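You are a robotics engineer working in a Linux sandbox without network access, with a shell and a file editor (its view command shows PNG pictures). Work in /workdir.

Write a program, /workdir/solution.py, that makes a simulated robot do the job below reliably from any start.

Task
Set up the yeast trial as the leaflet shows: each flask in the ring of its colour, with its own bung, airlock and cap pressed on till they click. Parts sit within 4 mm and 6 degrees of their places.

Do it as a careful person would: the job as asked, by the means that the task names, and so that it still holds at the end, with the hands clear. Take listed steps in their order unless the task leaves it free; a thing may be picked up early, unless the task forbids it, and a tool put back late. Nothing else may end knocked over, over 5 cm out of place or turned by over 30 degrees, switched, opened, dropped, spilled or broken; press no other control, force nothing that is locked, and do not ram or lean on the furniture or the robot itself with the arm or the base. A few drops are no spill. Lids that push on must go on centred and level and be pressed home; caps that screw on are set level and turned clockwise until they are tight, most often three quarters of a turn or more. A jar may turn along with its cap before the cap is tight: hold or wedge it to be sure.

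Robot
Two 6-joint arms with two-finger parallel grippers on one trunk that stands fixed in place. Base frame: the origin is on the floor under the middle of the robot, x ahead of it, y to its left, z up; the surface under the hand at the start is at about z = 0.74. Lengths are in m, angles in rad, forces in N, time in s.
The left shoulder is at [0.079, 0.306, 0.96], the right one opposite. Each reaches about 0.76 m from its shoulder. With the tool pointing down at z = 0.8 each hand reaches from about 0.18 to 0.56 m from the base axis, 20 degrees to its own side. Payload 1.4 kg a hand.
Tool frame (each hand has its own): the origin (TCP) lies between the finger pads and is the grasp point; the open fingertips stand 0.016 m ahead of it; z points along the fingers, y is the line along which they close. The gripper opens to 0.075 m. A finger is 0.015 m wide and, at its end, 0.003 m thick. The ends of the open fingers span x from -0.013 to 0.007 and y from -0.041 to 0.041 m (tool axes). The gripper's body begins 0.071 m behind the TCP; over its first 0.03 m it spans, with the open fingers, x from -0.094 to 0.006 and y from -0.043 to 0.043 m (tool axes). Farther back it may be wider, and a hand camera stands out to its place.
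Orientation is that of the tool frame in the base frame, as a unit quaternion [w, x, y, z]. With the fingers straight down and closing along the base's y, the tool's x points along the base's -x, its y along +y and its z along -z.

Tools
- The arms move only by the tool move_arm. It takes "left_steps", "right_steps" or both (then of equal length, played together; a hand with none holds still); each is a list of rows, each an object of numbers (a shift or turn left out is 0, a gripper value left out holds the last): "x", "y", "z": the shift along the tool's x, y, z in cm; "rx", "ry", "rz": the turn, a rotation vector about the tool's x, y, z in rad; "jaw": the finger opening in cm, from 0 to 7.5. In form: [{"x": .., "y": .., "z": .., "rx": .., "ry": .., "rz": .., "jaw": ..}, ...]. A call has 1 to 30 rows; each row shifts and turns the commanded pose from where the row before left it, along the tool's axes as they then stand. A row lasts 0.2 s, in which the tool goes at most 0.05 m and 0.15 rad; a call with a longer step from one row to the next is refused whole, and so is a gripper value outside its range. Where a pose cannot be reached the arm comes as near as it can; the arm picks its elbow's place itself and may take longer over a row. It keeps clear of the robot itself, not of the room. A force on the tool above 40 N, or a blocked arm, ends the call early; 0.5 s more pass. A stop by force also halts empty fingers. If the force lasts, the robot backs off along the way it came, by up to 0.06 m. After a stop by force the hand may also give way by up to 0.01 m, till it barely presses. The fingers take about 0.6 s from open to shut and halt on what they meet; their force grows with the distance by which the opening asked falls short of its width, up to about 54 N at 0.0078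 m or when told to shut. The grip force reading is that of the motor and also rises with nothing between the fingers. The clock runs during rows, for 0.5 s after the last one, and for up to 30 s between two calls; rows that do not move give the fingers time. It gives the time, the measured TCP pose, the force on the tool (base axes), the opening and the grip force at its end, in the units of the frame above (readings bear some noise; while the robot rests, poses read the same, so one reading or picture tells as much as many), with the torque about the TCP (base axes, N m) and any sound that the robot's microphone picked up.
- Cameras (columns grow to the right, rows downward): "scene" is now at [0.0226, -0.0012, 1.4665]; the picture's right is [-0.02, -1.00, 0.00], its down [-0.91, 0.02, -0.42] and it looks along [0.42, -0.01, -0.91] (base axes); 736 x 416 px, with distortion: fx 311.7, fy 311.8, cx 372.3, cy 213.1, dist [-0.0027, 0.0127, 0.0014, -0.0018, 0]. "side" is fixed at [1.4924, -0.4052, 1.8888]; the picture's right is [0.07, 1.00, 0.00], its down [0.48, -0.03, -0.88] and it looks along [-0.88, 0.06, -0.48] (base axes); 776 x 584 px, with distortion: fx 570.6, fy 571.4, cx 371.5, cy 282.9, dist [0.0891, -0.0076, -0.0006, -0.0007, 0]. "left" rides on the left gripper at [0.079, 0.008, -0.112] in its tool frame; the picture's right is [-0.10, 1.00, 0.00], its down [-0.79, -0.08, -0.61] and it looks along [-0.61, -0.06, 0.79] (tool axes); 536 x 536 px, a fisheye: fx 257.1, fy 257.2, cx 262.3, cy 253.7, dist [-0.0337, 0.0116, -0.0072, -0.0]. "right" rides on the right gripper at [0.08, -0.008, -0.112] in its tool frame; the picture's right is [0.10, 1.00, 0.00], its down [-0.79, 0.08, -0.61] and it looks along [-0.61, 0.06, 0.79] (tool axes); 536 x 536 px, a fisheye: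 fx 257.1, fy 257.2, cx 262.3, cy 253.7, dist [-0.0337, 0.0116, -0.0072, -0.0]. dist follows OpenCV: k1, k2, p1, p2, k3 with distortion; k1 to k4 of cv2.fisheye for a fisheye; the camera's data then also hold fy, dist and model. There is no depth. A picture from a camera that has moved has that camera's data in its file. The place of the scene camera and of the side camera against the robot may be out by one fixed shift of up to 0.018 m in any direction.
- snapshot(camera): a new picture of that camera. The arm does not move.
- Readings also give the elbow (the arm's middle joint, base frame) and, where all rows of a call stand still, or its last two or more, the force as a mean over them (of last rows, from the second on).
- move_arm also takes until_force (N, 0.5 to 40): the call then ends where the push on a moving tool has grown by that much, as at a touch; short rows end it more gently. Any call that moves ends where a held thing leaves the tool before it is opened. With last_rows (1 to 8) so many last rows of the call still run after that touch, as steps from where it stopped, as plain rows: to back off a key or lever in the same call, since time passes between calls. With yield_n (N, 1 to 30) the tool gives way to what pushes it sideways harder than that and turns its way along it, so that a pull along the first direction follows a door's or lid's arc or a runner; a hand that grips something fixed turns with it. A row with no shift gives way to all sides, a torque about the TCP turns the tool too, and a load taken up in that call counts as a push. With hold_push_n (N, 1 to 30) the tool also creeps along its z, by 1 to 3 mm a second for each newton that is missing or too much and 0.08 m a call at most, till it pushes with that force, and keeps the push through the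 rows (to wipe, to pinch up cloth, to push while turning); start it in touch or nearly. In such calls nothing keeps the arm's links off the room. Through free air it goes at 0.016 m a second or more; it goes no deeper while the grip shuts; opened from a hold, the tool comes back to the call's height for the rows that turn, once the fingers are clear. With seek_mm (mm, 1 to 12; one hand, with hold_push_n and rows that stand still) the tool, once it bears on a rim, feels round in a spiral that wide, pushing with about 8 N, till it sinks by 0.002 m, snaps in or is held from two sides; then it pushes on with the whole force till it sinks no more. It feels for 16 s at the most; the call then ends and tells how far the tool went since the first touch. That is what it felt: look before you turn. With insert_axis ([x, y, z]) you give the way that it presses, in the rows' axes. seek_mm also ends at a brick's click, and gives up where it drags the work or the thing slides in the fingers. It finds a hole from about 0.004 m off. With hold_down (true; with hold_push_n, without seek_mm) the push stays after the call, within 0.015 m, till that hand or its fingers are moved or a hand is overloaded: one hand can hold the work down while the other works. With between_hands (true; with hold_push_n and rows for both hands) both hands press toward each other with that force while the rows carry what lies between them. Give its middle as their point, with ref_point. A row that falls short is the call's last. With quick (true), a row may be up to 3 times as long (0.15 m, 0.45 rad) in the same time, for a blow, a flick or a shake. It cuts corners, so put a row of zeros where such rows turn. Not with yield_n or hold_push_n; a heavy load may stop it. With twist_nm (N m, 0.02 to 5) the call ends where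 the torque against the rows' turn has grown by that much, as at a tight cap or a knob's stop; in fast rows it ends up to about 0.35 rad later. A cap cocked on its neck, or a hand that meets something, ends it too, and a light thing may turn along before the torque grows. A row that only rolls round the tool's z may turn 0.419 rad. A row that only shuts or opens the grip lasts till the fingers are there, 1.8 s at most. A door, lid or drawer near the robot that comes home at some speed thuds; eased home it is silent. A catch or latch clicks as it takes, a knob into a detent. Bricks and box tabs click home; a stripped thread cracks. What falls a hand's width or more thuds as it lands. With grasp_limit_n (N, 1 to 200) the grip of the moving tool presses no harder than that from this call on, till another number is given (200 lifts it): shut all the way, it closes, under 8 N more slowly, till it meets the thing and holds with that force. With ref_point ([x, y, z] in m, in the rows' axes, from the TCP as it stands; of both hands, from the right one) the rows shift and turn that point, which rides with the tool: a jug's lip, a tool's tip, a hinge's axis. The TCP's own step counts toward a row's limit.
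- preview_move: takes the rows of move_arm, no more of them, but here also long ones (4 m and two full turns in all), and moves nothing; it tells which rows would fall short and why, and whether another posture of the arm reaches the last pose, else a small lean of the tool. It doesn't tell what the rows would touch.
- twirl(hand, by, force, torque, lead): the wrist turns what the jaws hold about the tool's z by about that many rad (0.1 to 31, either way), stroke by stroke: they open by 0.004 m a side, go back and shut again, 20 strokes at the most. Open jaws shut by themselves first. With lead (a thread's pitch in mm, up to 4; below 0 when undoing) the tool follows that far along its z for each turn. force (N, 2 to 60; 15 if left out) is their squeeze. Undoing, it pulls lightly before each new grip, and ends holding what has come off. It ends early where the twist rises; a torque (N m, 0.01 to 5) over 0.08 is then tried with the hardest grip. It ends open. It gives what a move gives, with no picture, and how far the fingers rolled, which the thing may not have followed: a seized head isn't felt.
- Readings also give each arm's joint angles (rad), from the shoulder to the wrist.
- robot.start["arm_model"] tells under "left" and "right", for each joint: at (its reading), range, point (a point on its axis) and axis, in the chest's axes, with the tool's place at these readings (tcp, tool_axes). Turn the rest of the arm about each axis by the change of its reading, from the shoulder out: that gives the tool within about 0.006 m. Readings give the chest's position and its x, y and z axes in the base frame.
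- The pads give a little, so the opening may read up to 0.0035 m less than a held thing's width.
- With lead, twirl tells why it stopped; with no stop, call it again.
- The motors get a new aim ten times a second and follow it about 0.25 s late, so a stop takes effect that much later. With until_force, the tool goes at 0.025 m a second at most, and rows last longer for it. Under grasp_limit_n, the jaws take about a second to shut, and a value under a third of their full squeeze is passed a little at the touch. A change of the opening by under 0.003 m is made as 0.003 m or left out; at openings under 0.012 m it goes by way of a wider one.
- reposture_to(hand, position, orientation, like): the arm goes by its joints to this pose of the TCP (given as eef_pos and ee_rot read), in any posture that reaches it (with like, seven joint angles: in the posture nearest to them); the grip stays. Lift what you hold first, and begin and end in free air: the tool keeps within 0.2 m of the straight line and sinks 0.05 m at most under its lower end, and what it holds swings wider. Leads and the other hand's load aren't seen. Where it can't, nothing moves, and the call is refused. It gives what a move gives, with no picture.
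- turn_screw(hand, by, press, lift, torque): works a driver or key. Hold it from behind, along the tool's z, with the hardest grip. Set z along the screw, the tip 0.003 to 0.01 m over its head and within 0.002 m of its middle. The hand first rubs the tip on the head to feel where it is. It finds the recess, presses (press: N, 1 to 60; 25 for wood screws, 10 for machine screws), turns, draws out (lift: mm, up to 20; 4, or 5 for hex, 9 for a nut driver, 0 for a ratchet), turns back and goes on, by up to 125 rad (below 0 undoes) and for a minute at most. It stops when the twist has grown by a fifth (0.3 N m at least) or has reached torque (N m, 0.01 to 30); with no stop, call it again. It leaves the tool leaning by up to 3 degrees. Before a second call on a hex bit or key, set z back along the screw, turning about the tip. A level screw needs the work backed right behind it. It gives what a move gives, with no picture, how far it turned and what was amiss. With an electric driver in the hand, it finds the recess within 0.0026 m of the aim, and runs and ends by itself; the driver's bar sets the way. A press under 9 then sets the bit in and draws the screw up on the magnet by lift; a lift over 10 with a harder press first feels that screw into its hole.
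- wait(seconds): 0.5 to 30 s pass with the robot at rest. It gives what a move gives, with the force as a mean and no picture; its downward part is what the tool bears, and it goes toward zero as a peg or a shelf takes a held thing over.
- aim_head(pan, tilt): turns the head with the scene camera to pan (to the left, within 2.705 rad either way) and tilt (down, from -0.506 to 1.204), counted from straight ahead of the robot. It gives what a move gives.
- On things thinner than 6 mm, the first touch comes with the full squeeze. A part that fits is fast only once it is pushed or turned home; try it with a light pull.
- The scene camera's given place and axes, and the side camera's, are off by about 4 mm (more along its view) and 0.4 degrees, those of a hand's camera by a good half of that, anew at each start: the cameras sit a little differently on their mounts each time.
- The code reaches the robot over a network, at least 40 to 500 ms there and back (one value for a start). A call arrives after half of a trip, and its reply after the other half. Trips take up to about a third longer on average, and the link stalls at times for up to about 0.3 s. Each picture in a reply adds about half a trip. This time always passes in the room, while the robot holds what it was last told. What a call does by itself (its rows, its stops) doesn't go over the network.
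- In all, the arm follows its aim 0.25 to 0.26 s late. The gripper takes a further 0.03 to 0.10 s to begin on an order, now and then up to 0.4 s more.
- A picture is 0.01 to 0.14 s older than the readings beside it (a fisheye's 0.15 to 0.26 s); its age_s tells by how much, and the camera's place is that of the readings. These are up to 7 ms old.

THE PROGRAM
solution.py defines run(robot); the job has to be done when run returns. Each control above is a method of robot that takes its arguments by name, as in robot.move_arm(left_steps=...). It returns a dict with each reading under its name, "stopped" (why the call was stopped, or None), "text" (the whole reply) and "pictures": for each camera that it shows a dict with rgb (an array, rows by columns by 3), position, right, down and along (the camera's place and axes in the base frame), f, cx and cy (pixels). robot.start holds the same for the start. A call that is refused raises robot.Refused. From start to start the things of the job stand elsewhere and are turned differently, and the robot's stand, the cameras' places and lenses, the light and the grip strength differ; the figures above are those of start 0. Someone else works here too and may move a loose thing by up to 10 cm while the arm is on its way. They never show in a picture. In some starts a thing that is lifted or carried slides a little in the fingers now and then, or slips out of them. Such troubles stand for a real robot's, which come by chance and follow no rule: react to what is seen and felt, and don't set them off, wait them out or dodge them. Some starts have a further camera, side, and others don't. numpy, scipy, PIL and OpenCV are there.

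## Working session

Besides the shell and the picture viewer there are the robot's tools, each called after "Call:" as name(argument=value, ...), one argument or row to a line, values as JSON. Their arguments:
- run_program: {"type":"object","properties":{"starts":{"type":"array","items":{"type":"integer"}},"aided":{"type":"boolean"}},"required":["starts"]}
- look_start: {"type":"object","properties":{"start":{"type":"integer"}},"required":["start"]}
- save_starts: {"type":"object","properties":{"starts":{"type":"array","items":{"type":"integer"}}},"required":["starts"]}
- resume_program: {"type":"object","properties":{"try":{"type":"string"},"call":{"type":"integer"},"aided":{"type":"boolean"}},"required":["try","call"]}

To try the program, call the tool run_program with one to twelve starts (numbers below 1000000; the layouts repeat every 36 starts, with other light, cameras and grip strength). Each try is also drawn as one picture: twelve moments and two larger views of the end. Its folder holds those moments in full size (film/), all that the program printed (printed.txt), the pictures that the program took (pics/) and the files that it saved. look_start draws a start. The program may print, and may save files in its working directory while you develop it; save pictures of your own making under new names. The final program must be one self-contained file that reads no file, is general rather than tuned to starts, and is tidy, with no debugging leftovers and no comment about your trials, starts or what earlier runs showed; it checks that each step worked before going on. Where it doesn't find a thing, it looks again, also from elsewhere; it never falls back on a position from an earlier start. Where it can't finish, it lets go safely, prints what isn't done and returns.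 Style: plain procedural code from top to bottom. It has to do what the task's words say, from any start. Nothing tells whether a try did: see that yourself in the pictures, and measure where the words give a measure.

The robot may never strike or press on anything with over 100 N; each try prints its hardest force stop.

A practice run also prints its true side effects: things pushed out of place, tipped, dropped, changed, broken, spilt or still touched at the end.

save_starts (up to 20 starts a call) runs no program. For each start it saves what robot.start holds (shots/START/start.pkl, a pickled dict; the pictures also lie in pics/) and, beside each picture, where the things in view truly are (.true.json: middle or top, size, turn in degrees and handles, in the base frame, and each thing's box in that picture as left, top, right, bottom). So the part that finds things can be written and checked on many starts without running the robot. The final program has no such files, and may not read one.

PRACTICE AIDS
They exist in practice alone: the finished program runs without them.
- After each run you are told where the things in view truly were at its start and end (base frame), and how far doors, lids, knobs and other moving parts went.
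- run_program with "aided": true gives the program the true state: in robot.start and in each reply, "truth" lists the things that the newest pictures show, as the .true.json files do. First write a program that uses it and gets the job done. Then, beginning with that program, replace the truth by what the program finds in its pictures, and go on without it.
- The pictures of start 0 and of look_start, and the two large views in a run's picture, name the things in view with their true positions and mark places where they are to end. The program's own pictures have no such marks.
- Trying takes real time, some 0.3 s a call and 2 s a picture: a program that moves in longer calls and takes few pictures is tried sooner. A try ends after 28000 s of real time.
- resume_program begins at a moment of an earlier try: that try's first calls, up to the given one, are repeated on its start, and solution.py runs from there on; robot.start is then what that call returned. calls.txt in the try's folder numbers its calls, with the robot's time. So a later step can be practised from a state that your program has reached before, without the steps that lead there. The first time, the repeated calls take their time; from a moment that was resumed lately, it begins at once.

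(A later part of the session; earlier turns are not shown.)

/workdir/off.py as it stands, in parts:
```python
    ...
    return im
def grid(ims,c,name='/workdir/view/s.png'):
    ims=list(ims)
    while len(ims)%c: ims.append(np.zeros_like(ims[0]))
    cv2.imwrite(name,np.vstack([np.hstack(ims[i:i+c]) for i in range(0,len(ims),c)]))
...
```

Call:
run_program(
  starts=[83,84,85,86,87,88,89,90,91,92,93,94],
  aided=false,
)

```text
start 83: the program ran to its end; ended at 1285 s after 718 calls; force stops 0; side effects: none; picture: runs/032_start83/film.png
truly, at the start (base frame, m): flask carrier middle [0.376, 0.063, 0.755], turned -10.0 degrees; trial flask middle [0.249, 0.329, 0.809], turned 135.0 degrees; trial flask middle [0.335, 0.239, 0.809], turned -99.0 degrees; trial flask middle [0.36, 0.402, 0.809], turned -99.0 degrees; bored bung middle [0.252, 0.219, 0.765], turned 173.0 degrees; airlock middle [0.361, -0.218, 0.765], turned -22.0 degrees; dust cap middle [0.317, -0.196, 0.757], turned 78.0 degrees; bored bung middle [0.437, 0.419, 0.765], turned 131.0 degrees; airlock middle [0.531, -0.325, 0.766], turned -126.0 degrees; dust cap middle [0.36, -0.33, 0.757], turned -79.0 degrees; bored bung middle [0.489, 0.2, 0.765], turned 44.0 degrees; airlock middle [0.52, -0.274, 0.765], turned -134.0 degrees; dust cap middle [0.278, -0.317, 0.757], turned 179.0 degrees; parts board middle [0.392, -0.237, 0.759], turned -91.0 degrees; parts board middle [0.367, 0.317, 0.746], turned -99.0 degrees
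truly, at the end (base frame, m): flask carrier middle [0.376, 0.062, 0.755], turned -10.0 degrees; trial flask middle [0.286, 0.081, 0.814], turned 35.0 degrees; trial flask middle [0.378, 0.065, 0.814], turned -71.0 degrees; trial flask middle [0.468, 0.048, 0.814], turned -90.0 degrees; bored bung middle [0.286, 0.082, 0.872], turned -136.0 degrees; airlock middle [0.286, 0.082, 0.907], turned -163.0 degrees; dust cap middle [0.286, 0.082, 0.946], turned 141.0 degrees; bored bung middle [0.378, 0.065, 0.872], turned 11.0 degrees; airlock middle [0.377, 0.065, 0.907], turned -80.0 degrees; dust cap middle [0.377, 0.065, 0.946], turned 60.0 degrees; bored bung middle [0.469, 0.048, 0.872], turned 42.0 degrees; airlock middle [0.469, 0.048, 0.907], turned -83.0 degrees; dust cap middle [0.469, 0.048, 0.946], turned -82.0 degrees; parts board middle [0.367, 0.317, 0.746], turned -99.0 degrees; parts board middle [0.392, -0.237, 0.759], turned -91.0 degrees; filter sheet middle [0.425, -0.737, 0.81], turned -90.0 degrees
All three flasks are set up.

start 84: the program ran to its end; ended at 1226 s after 743 calls; force stops 0; side effects: none; picture: runs/032_start84/film.png
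truly, at the start (base frame, m): flask carrier middle [0.426, 0.02, 0.755], turned -8.0 degrees; trial flask middle [0.522, 0.334, 0.809], turned 173.0 degrees; trial flask middle [0.474, 0.228, 0.809], turned 93.0 degrees; trial flask middle [0.422, 0.414, 0.809], turned -98.0 degrees; bored bung middle [0.358, 0.265, 0.765], turned 142.0 degrees; airlock middle [0.424, -0.386, 0.766], turned 108.0 degrees; dust cap middle [0.347, -0.184, 0.757], turned 30.0 degrees; bored bung middle [0.401, 0.342, 0.765], turned -95.0 degrees; airlock middle [0.507, -0.129, 0.757], turned 136.0 degrees; dust cap middle [0.321, -0.323, 0.757], turned -13.0 degrees; bored bung middle [0.297, 0.37, 0.765], turned 94.0 degrees; airlock middle [0.313, -0.418, 0.769], turned 87.0 degrees; dust cap middle [0.445, -0.271, 0.757], turned 106.0 degrees; parts board middle [0.43, 0.33, 0.746], turned -98.0 degrees; parts board middle [0.435, -0.287, 0.759], turned -90.0 degrees; leaflet middle [0.747, 0.11, 0.873], turned -95.0 degrees
truly, at the end (base frame, m): flask carrier middle [0.427, 0.02, 0.755], turned -8.0 degrees; trial flask middle [0.337, 0.037, 0.814], turned 162.0 degrees; trial flask middle [0.428, 0.023, 0.814], turned 7.0 degrees; trial flask middle [0.519, 0.01, 0.814], turned -108.0 degrees; bored bung middle [0.337, 0.038, 0.872], turned 41.0 degrees; airlock middle [0.337, 0.038, 0.907], turned -79.0 degrees; dust cap middle [0.337, 0.038, 0.946], turned -11.0 degrees; bored bung middle [0.428, 0.024, 0.872], turned -105.0 degrees; airlock middle [0.428, 0.024, 0.907], turned -157.0 degrees; dust cap middle [0.428, 0.024, 0.946], turned -23.0 degrees; bored bung middle [0.519, 0.01, 0.872], turned -47.0 degrees; airlock middle [0.519, 0.01, 0.907], turned -98.0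 degrees; dust cap middle [0.519, 0.01, 0.946], turned 166.0 degrees; parts board middle [0.43, 0.33, 0.746], turned -98.0 degrees; parts board middle [0.435, -0.287, 0.759], turned -90.0 degrees; filter sheet middle [0.475, -0.737, 0.81], turned -90.0 degrees
Trying again: the yellow flask is not where it was
All three flasks are set up.

start 85: the program ran to its end; ended at 1276 s after 771 calls; force stops 0; side effects: none; picture: runs/032_start85/film.png
truly, at the start (base frame, m): flask carrier middle [0.446, 0.033, 0.755], turned 19.0 degrees; trial flask middle [0.553, 0.407, 0.809], turned 137.0 degrees; trial flask middle [0.433, 0.262, 0.809], turned 97.0 degrees; trial flask middle [0.385, 0.388, 0.809], turned -140.0 degrees; bored bung middle [0.331, 0.549, 0.756], turned -107.0 degrees; airlock middle [0.575, -0.457, 0.756], turned -49.0 degrees; dust cap middle [0.554, -0.235, 0.757], turned -127.0 degrees; bored bung middle [0.312, 0.251, 0.765], turned -4.0 degrees; airlock middle [0.369, -0.214, 0.765], turned 58.0 degrees; dust cap middle [0.306, -0.292, 0.757], turned -18.0 degrees; bored bung middle [0.522, 0.281, 0.765], turned 120.0 degrees; airlock middle [0.582, -0.069, 0.756], turned 41.0 degrees; dust cap middle [0.3, -0.189, 0.757], turned -16.0 degrees; parts board middle [0.438, 0.351, 0.746], turned -93.0 degrees; parts board middle [0.425, -0.229, 0.759], turned -93.0 degrees
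truly, at the end (base frame, m): flask carrier middle [0.447, 0.033, 0.755], turned 19.0 degrees; trial flask middle [0.358, 0.004, 0.814], turned 109.0 degrees; trial flask middle [0.445, 0.036, 0.814], turned 126.0 degrees; trial flask middle [0.532, 0.067, 0.814], turned 120.0 degrees; bored bung middle [0.358, 0.004, 0.872], turned 135.0 degrees; airlock middle [0.358, 0.004, 0.907], turned -42.0 degrees; dust cap middle [0.358, 0.004, 0.946], turned -117.0 degrees; bored bung middle [0.445, 0.036, 0.872], turned 55.0 degrees; airlock middle [0.445, 0.036, 0.907], turned 98.0 degrees; dust cap middle [0.445, 0.036, 0.946], turned 61.0 degrees; bored bung middle [0.532, 0.067, 0.872], turned 80.0 degrees; airlock middle [0.532, 0.067, 0.907], turned -74.0 degrees; dust cap middle [0.532, 0.067, 0.946], turned 134.0 degrees; parts board middle [0.438, 0.35, 0.746], turned -93.0 degrees; filter sheet middle [0.475, -0.687, 0.81], turned -90.0 degrees; parts board middle [0.425, -0.229, 0.759], turned -93.0 degrees
All three flasks are set up.

start 86: the program ran to its end; ended at 1213 s after 797 calls; force stops 0; side effects: none; picture: runs/032_start86/film.png
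truly, at the start (base frame, m): flask carrier middle [0.522, -0.002, 0.755], turned -155.0 degrees; trial flask middle [0.641, 0.282, 0.809], turned 147.0 degrees; trial flask middle [0.525, 0.21, 0.809], turned -91.0 degrees; trial flask middle [0.527, 0.374, 0.809], turned -91.0 degrees; bored bung middle [0.447, 0.203, 0.765], turned -138.0 degrees; airlock middle [0.568, -0.448, 0.771], turned 130.0 degrees; dust cap middle [0.521, -0.264, 0.757], turned 1.0 degrees; bored bung middle [0.645, 0.19, 0.765], turned 158.0 degrees; airlock middle [0.405, -0.24, 0.765], turned -22.0 degrees; dust cap middle [0.547, -0.37, 0.757], turned 11.0 degrees; bored bung middle [0.407, 0.341, 0.765], turned -59.0 degrees; airlock middle [0.372, -0.526, 0.756], turned 42.0 degrees; dust cap middle [0.649, -0.447, 0.757], turned -129.0 degrees; parts board middle [0.525, -0.334, 0.759], turned -93.0 degrees; parts board middle [0.546, 0.292, 0.746], turned -91.0 degrees
truly, at the end (base frame, m): flask carrier middle [0.523, -0.002, 0.755], turned -155.0 degrees; trial flask middle [0.609, 0.033, 0.814], turned 117.0 degrees; trial flask middle [0.526, -0.005, 0.814], turned -131.0 degrees; trial flask middle [0.442, -0.044, 0.814], turned -151.0 degrees; bored bung middle [0.609, 0.032, 0.872], turned -97.0 degrees; airlock middle [0.609, 0.032, 0.907], turned 100.0 degrees; dust cap middle [0.609, 0.032, 0.946], turned -12.0 degrees; bored bung middle [0.526, -0.005, 0.872], turned -172.0 degrees; airlock middle [0.526, -0.005, 0.907], turned 139.0 degrees; dust cap middle [0.526, -0.005, 0.946], turned 91.0 degrees; bored bung middle [0.442, -0.043, 0.872], turned -100.0 degrees; airlock middle [0.442, -0.043, 0.907], turned 93.0 degrees; dust cap middle [0.442, -0.043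, 0.946], turned -143.0 degrees; parts board middle [0.525, -0.331, 0.759], turned -92.0 degrees; parts board middle [0.546, 0.292, 0.746], turned -91.0 degrees
Trying again: the fingers missed the part
All three flasks are set up.

start 87: the program ran to its end; ended at 1053 s after 709 calls; force stops 0; side effects: none; picture: runs/032_start87/film.png
truly, at the start (base frame, m): flask carrier middle [0.355, 0.098, 0.755], turned -113.0 degrees; trial flask middle [0.517, 0.506, 0.809], turned -141.0 degrees; trial flask middle [0.406, 0.331, 0.809], turned -88.0 degrees; trial flask middle [0.401, 0.495, 0.809], turned -88.0 degrees; bored bung middle [0.287, 0.399, 0.765], turned -71.0 degrees; airlock middle [0.506, -0.264, 0.771], turned -64.0 degrees; dust cap middle [0.434, -0.14, 0.757], turned -117.0 degrees; bored bung middle [0.291, 0.49, 0.765], turned -135.0 degrees; airlock middle [0.53, -0.126, 0.765], turned -158.0 degrees; dust cap middle [0.321, -0.311, 0.757], turned -108.0 degrees; bored bung middle [0.484, 0.33, 0.765], turned -36.0 degrees; airlock middle [0.242, -0.167, 0.757], turned -155.0 degrees; dust cap middle [0.548, -0.185, 0.757], turned 29.0 degrees; parts board middle [0.424, 0.414, 0.746], turned -88.0 degrees; parts board middle [0.434, -0.223, 0.759], turned -87.0 degrees
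truly, at the end (base frame, m): flask carrier middle [0.356, 0.097, 0.755], turned -113.0 degrees; trial flask middle [0.395, 0.181, 0.814], turned 131.0 degrees; trial flask middle [0.358, 0.096, 0.814], turned -119.0 degrees; trial flask middle [0.322, 0.013, 0.814], turned -168.0 degrees; bored bung middle [0.395, 0.182, 0.872], turned 168.0 degrees; airlock middle [0.395, 0.182, 0.907], turned -164.0 degrees; dust cap middle [0.395, 0.182, 0.946], turned -78.0 degrees; bored bung middle [0.358, 0.096, 0.872], turned -146.0 degrees; airlock middle [0.358, 0.096, 0.907], turned 70.0 degrees; dust cap middle [0.358, 0.096, 0.946], turned -109.0 degrees; bored bung middle [0.323, 0.013, 0.872], turned -165.0 degrees; airlock middle [0.323, 0.013, 0.907], turned -178.0 degrees; dust cap middle [0.323, 0.013, 0.946], turned 48.0 degrees; parts board middle [0.424, 0.414, 0.746], turned -88.0 degrees; filter sheet middle [0.475, -0.687, 0.81], turned -90.0 degrees; parts board middle [0.434, -0.223, 0.759], turned -87.0 degrees
Trying again: the red airlock did not click
All three flasks are set up.

start 88: the program ran to its end; ended at 1116 s after 761 calls; force stops 1, the hardest at 40 N; side effects: none; picture: runs/032_start88/film.png
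truly, at the start (base frame, m): flask carrier middle [0.495, 0.006, 0.755], turned 70.0 degrees; trial flask middle [0.589, 0.28, 0.809], turned -165.0 degrees; trial flask middle [0.365, 0.378, 0.809], turned -111.0 degrees; trial flask middle [0.479, 0.395, 0.809], turned -84.0 degrees; bored bung middle [0.531, 0.469, 0.765], turned -83.0 degrees; airlock middle [0.307, -0.358, 0.765], turned 179.0 degrees; dust cap middle [0.468, -0.221, 0.757], turned 126.0 degrees; bored bung middle [0.594, 0.452, 0.765], turned 75.0 degrees; airlock middle [0.467, -0.265, 0.765], turned 119.0 degrees; dust cap middle [0.333, -0.276, 0.757], turned 128.0 degrees; bored bung middle [0.405, 0.234, 0.765], turned 111.0 degrees; airlock middle [0.579, -0.4, 0.765], turned -116.0 degrees; dust cap middle [0.422, -0.376, 0.757], turned -109.0 degrees; parts board middle [0.45, -0.295, 0.759], turned -90.0 degrees; parts board middle [0.487, 0.35, 0.746], turned -83.0 degrees
truly, at the end (base frame, m): flask carrier middle [0.496, 0.006, 0.755], turned 70.0 degrees; trial flask middle [0.463, -0.078, 0.814], turned 163.0 degrees; trial flask middle [0.495, 0.008, 0.814], turned -102.0 degrees; trial flask middle [0.527, 0.094, 0.814], turned -95.0 degrees; bored bung middle [0.463, -0.078, 0.872], turned -136.0 degrees; airlock middle [0.463, -0.078, 0.907], turned -50.0 degrees; dust cap middle [0.463, -0.078, 0.946], turned 145.0 degrees; bored bung middle [0.495, 0.008, 0.872], turned -46.0 degrees; airlock middle [0.495, 0.008, 0.907], turned -120.0 degrees; dust cap middle [0.495, 0.008, 0.946], turned -143.0 degrees; bored bung middle [0.527, 0.094, 0.872], turned 179.0 degrees; airlock middle [0.527, 0.094, 0.907], turned 19.0 degrees; dust cap middle [0.527, 0.094, 0.946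], turned -119.0 degrees; parts board middle [0.45, -0.295, 0.759], turned -90.0 degrees; parts board middle [0.487, 0.35, 0.746], turned -83.0 degrees
Trying again: the blue cap is not where it was
All three flasks are set up.

start 89: the program ran to its end; ended at 1089 s after 735 calls; force stops 0; side effects: none; picture: runs/032_start89/film.png
truly, at the start (base frame, m): flask carrier middle [0.483, 0.027, 0.755], turned 156.0 degrees; trial flask middle [0.527, 0.431, 0.809], turned -90.0 degrees; trial flask middle [0.567, 0.338, 0.809], turned 107.0 degrees; trial flask middle [0.379, 0.523, 0.809], turned -16.0 degrees; bored bung middle [0.563, 0.507, 0.765], turned -40.0 degrees; airlock middle [0.619, -0.174, 0.765], turned 167.0 degrees; dust cap middle [0.374, -0.231, 0.757], turned 9.0 degrees; bored bung middle [0.452, 0.427, 0.765], turned 168.0 degrees; airlock middle [0.506, -0.384, 0.766], turned -171.0 degrees; dust cap middle [0.442, -0.18, 0.757], turned -93.0 degrees; bored bung middle [0.485, 0.33, 0.765], turned -45.0 degrees; airlock middle [0.629, -0.279, 0.765], turned 128.0 degrees; dust cap middle [0.493, -0.268, 0.757], turned 66.0 degrees; parts board middle [0.457, 0.431, 0.746], turned -90.0 degrees; filter sheet middle [0.525, -0.687, 0.81], turned -90.0 degrees; parts board middle [0.499, -0.271, 0.759], turned -89.0 degrees
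truly, at the end (base frame, m): flask carrier middle [0.484, 0.027, 0.755], turned 156.0 degrees; trial flask middle [0.566, -0.011, 0.814], turned -120.0 degrees; trial flask middle [0.483, 0.025, 0.814], turned 75.0 degrees; trial flask middle [0.399, 0.061, 0.814], turned -116.0 degrees; bored bung middle [0.566, -0.011, 0.872], turned -115.0 degrees; airlock middle [0.566, -0.011, 0.907], turned -106.0 degrees; dust cap middle [0.566, -0.011, 0.946], turned 69.0 degrees; bored bung middle [0.483, 0.025, 0.872], turned 169.0 degrees; airlock middle [0.483, 0.025, 0.907], turned -99.0 degrees; dust cap middle [0.483, 0.025, 0.946], turned -131.0 degrees; bored bung middle [0.4, 0.061, 0.872], turned -17.0 degrees; airlock middle [0.4, 0.061, 0.907], turned -110.0 degrees; dust cap middle [0.4, 0.061, 0.946], turned 116.0 degrees; parts board middle [0.457, 0.431, 0.746], turned -90.0 degrees; parts board middle [0.499, -0.271, 0.759], turned -89.0 degrees; filter sheet middle [0.525, -0.687, 0.81], turned -90.0 degrees
All three flasks are set up.

start 90: the program ran to its end; ended at 1082 s after 739 calls; force stops 0; side effects: none; picture: runs/032_start90/film.png
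truly, at the start (base frame, m): flask carrier middle [0.478, 0.043, 0.755], turned -153.0 degrees; trial flask middle [0.571, 0.52, 0.809], turned -14.0 degrees; trial flask middle [0.469, 0.419, 0.809], turned -13.0 degrees; trial flask middle [0.471, 0.516, 0.809], turned -94.0 degrees; bored bung middle [0.568, 0.439, 0.765], turned -58.0 degrees; airlock middle [0.519, -0.288, 0.765], turned 128.0 degrees; dust cap middle [0.616, -0.216, 0.757], turned 72.0 degrees; bored bung middle [0.29, 0.507, 0.755], turned -75.0 degrees; airlock middle [0.509, -0.178, 0.765], turned 167.0 degrees; dust cap middle [0.376, -0.135, 0.757], turned -157.0 degrees; bored bung middle [0.613, 0.348, 0.765], turned -61.0 degrees; airlock middle [0.376, -0.517, 0.756], turned -99.0 degrees; dust cap middle [0.405, -0.266, 0.757], turned -180.0 degrees; parts board middle [0.486, 0.433, 0.746], turned -94.0 degrees; parts board middle [0.497, -0.239, 0.759], turned -91.0 degrees
truly, at the end (base frame, m): flask carrier middle [0.478, 0.043, 0.755], turned -153.0 degrees; trial flask middle [0.562, 0.082, 0.814], turned -53.0 degrees; trial flask middle [0.48, 0.039, 0.814], turned -82.0 degrees; trial flask middle [0.399, -0.003, 0.814], turned -175.0 degrees; bored bung middle [0.562, 0.082, 0.872], turned -68.0 degrees; airlock middle [0.562, 0.082, 0.907], turned 115.0 degrees; dust cap middle [0.562, 0.082, 0.946], turned 101.0 degrees; bored bung middle [0.481, 0.04, 0.872], turned 27.0 degrees; airlock middle [0.481, 0.04, 0.907], turned -147.0 degrees; dust cap middle [0.481, 0.04, 0.946], turned -136.0 degrees; bored bung middle [0.399, -0.003, 0.872], turned -51.0 degrees; airlock middle [0.399, -0.003, 0.907], turned 17.0 degrees; dust cap middle [0.399, -0.003, 0.946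], turned -111.0 degrees; parts board middle [0.486, 0.433, 0.746], turned -94.0 degrees; filter sheet middle [0.525, -0.687, 0.81], turned -90.0 degrees; parts board middle [0.497, -0.239, 0.759], turned -91.0 degrees
All three flasks are set up.

start 91: the program ran to its end; ended at 1104 s after 751 calls; force stops 0; side effects: none; picture: runs/032_start91/film.png
truly, at the start (base frame, m): flask carrier middle [0.472, -0.062, 0.755], turned -2.0 degrees; trial flask middle [0.585, 0.304, 0.809], turned 128.0 degrees; trial flask middle [0.533, 0.146, 0.809], turned 3.0 degrees; trial flask middle [0.482, 0.265, 0.809], turned 4.0 degrees; bored bung middle [0.302, 0.102, 0.755], turned -107.0 degrees; airlock middle [0.363, -0.478, 0.765], turned -48.0 degrees; dust cap middle [0.354, -0.439, 0.757], turned -48.0 degrees; bored bung middle [0.355, 0.335, 0.765], turned -29.0 degrees; airlock middle [0.389, -0.315, 0.765], turned -80.0 degrees; dust cap middle [0.612, -0.503, 0.757], turned -86.0 degrees; bored bung middle [0.362, 0.259, 0.765], turned 157.0 degrees; airlock middle [0.51, -0.311, 0.765], turned -100.0 degrees; dust cap middle [0.468, -0.513, 0.757], turned 160.0 degrees; parts board middle [0.498, 0.24, 0.746], turned -89.0 degrees; parts board middle [0.488, -0.406, 0.759], turned -96.0 degrees
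truly, at the end (base frame, m): flask carrier middle [0.473, -0.062, 0.755], turned -2.0 degrees; trial flask middle [0.383, -0.055, 0.814], turned 69.0 degrees; trial flask middle [0.474, -0.059, 0.814], turned -17.0 degrees; trial flask middle [0.566, -0.064, 0.814], turned -65.0 degrees; bored bung middle [0.383, -0.055, 0.872], turned 125.0 degrees; airlock middle [0.383, -0.055, 0.907], turned -47.0 degrees; dust cap middle [0.383, -0.055, 0.946], turned 1.0 degrees; bored bung middle [0.474, -0.059, 0.872], turned -140.0 degrees; airlock middle [0.474, -0.059, 0.907], turned 18.0 degrees; dust cap middle [0.474, -0.059, 0.946], turned -106.0 degrees; bored bung middle [0.566, -0.064, 0.872], turned 38.0 degrees; airlock middle [0.566, -0.064, 0.907], turned -101.0 degrees; dust cap middle [0.566, -0.064, 0.946], turned -61.0 degrees; parts board middle [0.488, -0.406, 0.759], turned -96.0 degrees; parts board middle [0.497, 0.24, 0.746], turned -89.0 degrees
All three flasks are set up.

start 92: the program ran to its end; ended at 1333 s after 876 calls; force stops 0; side effects: none; picture: runs/032_start92/film.png
truly, at the start (base frame, m): flask carrier middle [0.594, -0.001, 0.755], turned 78.0 degrees; trial flask middle [0.584, 0.246, 0.809], turned -49.0 degrees; trial flask middle [0.484, 0.227, 0.809], turned -88.0 degrees; trial flask middle [0.565, 0.406, 0.809], turned 1.0 degrees; bored bung middle [0.385, 0.402, 0.765], turned -154.0 degrees; airlock middle [0.65, -0.264, 0.765], turned -139.0 degrees; dust cap middle [0.453, -0.227, 0.757], turned -165.0 degrees; bored bung middle [0.499, 0.341, 0.765], turned 102.0 degrees; airlock middle [0.498, -0.318, 0.765], turned -164.0 degrees; dust cap middle [0.517, -0.399, 0.757], turned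 7.0 degrees; bored bung middle [0.448, 0.406, 0.765], turned -83.0 degrees; airlock middle [0.632, -0.463, 0.765], turned 169.0 degrees; dust cap middle [0.421, -0.416, 0.757], turned -128.0 degrees; parts board middle [0.502, 0.309, 0.746], turned -88.0 degrees; filter sheet middle [0.575, -0.787, 0.81], turned -90.0 degrees; parts board middle [0.525, -0.337, 0.759], turned -96.0 degrees
truly, at the end (base frame, m): flask carrier middle [0.596, -0.002, 0.755], turned 78.0 degrees; trial flask middle [0.575, -0.091, 0.814], turned -78.0 degrees; trial flask middle [0.593, -0.001, 0.814], turned -79.0 degrees; trial flask middle [0.613, 0.089, 0.814], turned -20.0 degrees; bored bung middle [0.575, -0.091, 0.872], turned -123.0 degrees; airlock middle [0.575, -0.091, 0.907], turned 166.0 degrees; dust cap middle [0.575, -0.091, 0.946], turned 135.0 degrees; bored bung middle [0.593, -0.001, 0.872], turned 72.0 degrees; airlock middle [0.593, -0.001, 0.907], turned -100.0 degrees; dust cap middle [0.593, -0.001, 0.946], turned -43.0 degrees; bored bung middle [0.613, 0.089, 0.872], turned -153.0 degrees; airlock middle [0.613, 0.089, 0.907], turned 92.0 degrees; dust cap middle [0.613, 0.089, 0.946], turned 42.0 degrees; parts board middle [0.502, 0.309, 0.746], turned -88.0 degrees; parts board middle [0.525, -0.337, 0.759], turned -96.0 degrees
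All three flasks are set up.

start 93: the program ran to its end; ended at 1088 s after 698 calls; force stops 0; side effects: none; picture: runs/032_start93/film.png
truly, at the start (base frame, m): flask carrier middle [0.459, 0.149, 0.755], turned -173.0 degrees; trial flask middle [0.558, 0.406, 0.809], turned 64.0 degrees; trial flask middle [0.42, 0.303, 0.809], turned -100.0 degrees; trial flask middle [0.465, 0.47, 0.809], turned -95.0 degrees; bored bung middle [0.551, 0.295, 0.765], turned 37.0 degrees; airlock middle [0.566, -0.369, 0.765], turned -174.0 degrees; dust cap middle [0.461, -0.358, 0.757], turned 104.0 degrees; bored bung middle [0.375, 0.493, 0.765], turned -64.0 degrees; airlock middle [0.49, -0.209, 0.765], turned -54.0 degrees; dust cap middle [0.365, -0.321, 0.757], turned -30.0 degrees; bored bung middle [0.351, 0.368, 0.765], turned -5.0 degrees; airlock middle [0.44, -0.261, 0.765], turned 85.0 degrees; dust cap middle [0.366, -0.225, 0.757], turned -20.0 degrees; parts board middle [0.478, 0.387, 0.746], turned -95.0 degrees; parts board middle [0.474, -0.27, 0.759], turned -98.0 degrees; filter sheet middle [0.525, -0.687, 0.81], turned -90.0 degrees
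truly, at the end (base frame, m): flask carrier middle [0.459, 0.149, 0.755], turned -173.0 degrees; trial flask middle [0.552, 0.157, 0.814], turned 54.0 degrees; trial flask middle [0.459, 0.147, 0.814], turned -80.0 degrees; trial flask middle [0.369, 0.135, 0.814], turned -106.0 degrees; bored bung middle [0.552, 0.157, 0.872], turned 28.0 degrees; airlock middle [0.552, 0.157, 0.907], turned 73.0 degrees; dust cap middle [0.552, 0.157, 0.946], turned 94.0 degrees; bored bung middle [0.459, 0.147, 0.872], turned -144.0 degrees; airlock middle [0.459, 0.147, 0.907], turned 163.0 degrees; dust cap middle [0.459, 0.147, 0.946], turned -18.0 degrees; bored bung middle [0.369, 0.135, 0.872], turned -17.0 degrees; airlock middle [0.369, 0.135, 0.907], turned -137.0 degrees; dust cap middle [0.369, 0.135, 0.946], turned 39.0 degrees; parts board middle [0.478, 0.387, 0.746], turned -95.0 degrees; parts board middle [0.474, -0.27, 0.759], turned -98.0 degrees; filter sheet middle [0.525, -0.687, 0.81], turned -90.0 degrees
All three flasks are set up.

start 94: the program ran to its end; ended at 1114 s after 752 calls; force stops 0; side effects: none; picture: runs/032_start94/film.png
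truly, at the start (base frame, m): flask carrier middle [0.505, 0.002, 0.755], turned 6.0 degrees; trial flask middle [0.553, 0.277, 0.809], turned -180.0 degrees; trial flask middle [0.45, 0.245, 0.809], turned -85.0 degrees; trial flask middle [0.435, 0.408, 0.809], turned -85.0 degrees; bored bung middle [0.433, 0.332, 0.765], turned -80.0 degrees; airlock middle [0.604, -0.306, 0.765], turned -160.0 degrees; dust cap middle [0.418, -0.216, 0.757], turned -95.0 degrees; bored bung middle [0.325, 0.405, 0.765], turned -112.0 degrees; airlock middle [0.452, -0.227, 0.765], turned -2.0 degrees; dust cap middle [0.344, -0.195, 0.757], turned -96.0 degrees; bored bung middle [0.319, 0.338, 0.765], turned -49.0 degrees; airlock middle [0.575, -0.396, 0.765], turned 143.0 degrees; dust cap middle [0.409, -0.281, 0.757], turned -13.0 degrees; parts board middle [0.466, -0.297, 0.759], turned -95.0 degrees; parts board middle [0.463, 0.328, 0.746], turned -85.0 degrees
truly, at the end (base frame, m): flask carrier middle [0.505, 0.002, 0.755], turned 6.0 degrees; trial flask middle [0.415, -0.005, 0.814], turned 150.0 degrees; trial flask middle [0.505, 0.003, 0.814], turned -144.0 degrees; trial flask middle [0.597, 0.014, 0.814], turned -95.0 degrees; bored bung middle [0.415, -0.005, 0.872], turned -20.0 degrees; airlock middle [0.415, -0.005, 0.907], turned -116.0 degrees; dust cap middle [0.415, -0.005, 0.946], turned -125.0 degrees; bored bung middle [0.505, 0.004, 0.872], turned 158.0 degrees; airlock middle [0.505, 0.004, 0.907], turned 123.0 degrees; dust cap middle [0.505, 0.004, 0.946], turned -99.0 degrees; bored bung middle [0.597, 0.014, 0.872], turned 173.0 degrees; airlock middle [0.597, 0.014, 0.907], turned -42.0 degrees; dust cap middle [0.597, 0.014, 0.946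], turned 7.0 degrees; parts board middle [0.463, 0.328, 0.746], turned -85.0 degrees; parts board middle [0.466, -0.297, 0.759], turned -95.0 degrees; filter sheet middle [0.525, -0.737, 0.81], turned -90.0 degrees
Trying again: the red bung is not where it was
All three flasks are set up.
```

```bash
cd /workdir; cmp solution.py runs/032_start88/solution.py && echo same; grep -n "open(\|truth\|pickle\|devlib\|sys\." solution.py; python - <<'E'
import numpy as np, cv2, glob
D={83:(.376,.062,-10,.286,.081,.378,.065,.468,.048),84:(.427,.02,-8,.337,.037,.428,.023,.519,.01),85:(.447,.033,19,.358,.004,.445,.036,.532,.067),
86:(.523,-.002,-155,.609,.033,.526,-.005,.442,-.044),87:(.356,.097,-113,.395,.181,.358,.096,.322,.013),88:(.496,.006,70,.463,-.078,.495,.008,.527,.094),
89:(.484,.027,156,.566,-.011,.483,.025,.399,.061),90:(.478,.043,-153,.562,.082,.48,.039,.399,-.003),91:(.473,-.062,-2,.383,-.055,.474,-.059,.566,-.064),
92:(.596,-.002,78,.575,-.091,.593,-.001,.613,.089),93:(.459,.149,-173,.552,.157,.459,.147,.369,.135),94:(.505,.002,6,.415,-.005,.505,.003,.597,.014)}
A=[]
for s,d in D.items():
    a=np.radians(d[2]); R=np.array([[np.cos(a),-np.sin(a)],[np.sin(a),np.cos(a)]]); A.append((np.reshape(d[3:],(3,2))-d[:2])@R*1000)
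print('largest flask offset from its ring, mm',np.linalg.norm(np.array(A)-[[-92,3],[0,3],[92,3]],axis=2).max().round(1))
ims=[]
for s in D:
    im=cv2.imread(sorted(glob.glob(f'runs/032_start{s}/film/11_*.png'))[0]); h,w=im.shape[:2]
    c=cv2.resize(im[int(.1*h):int(.7*h),int(.3*w):int(.72*w)],(310,250)); cv2.putText(c,str(s),(4,20),0,.7,(255,255,255),2); ims.append(c)
cv2.imwrite('view/s.png',np.vstack([np.hstack(ims[i:i+4]) for i in (0,4,8)]))
E
```

```text
same
largest flask offset from its ring, mm 2.4
```

View /workdir/view/s.png

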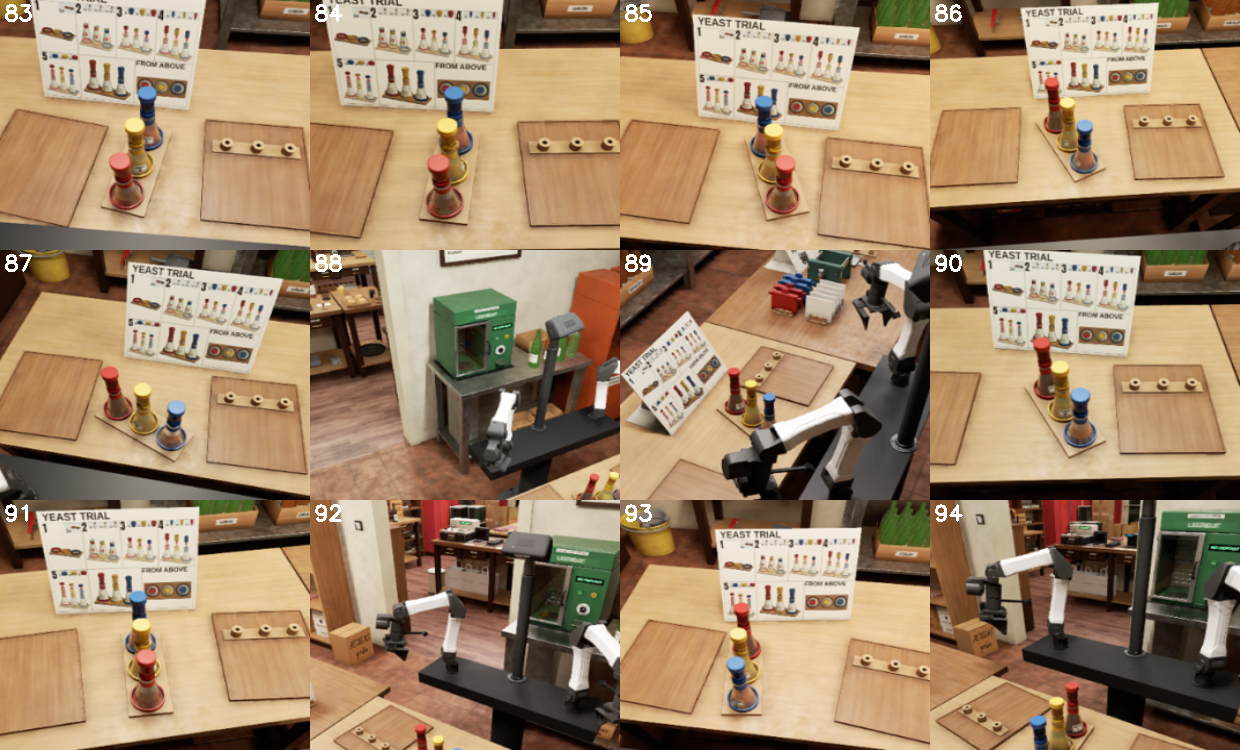

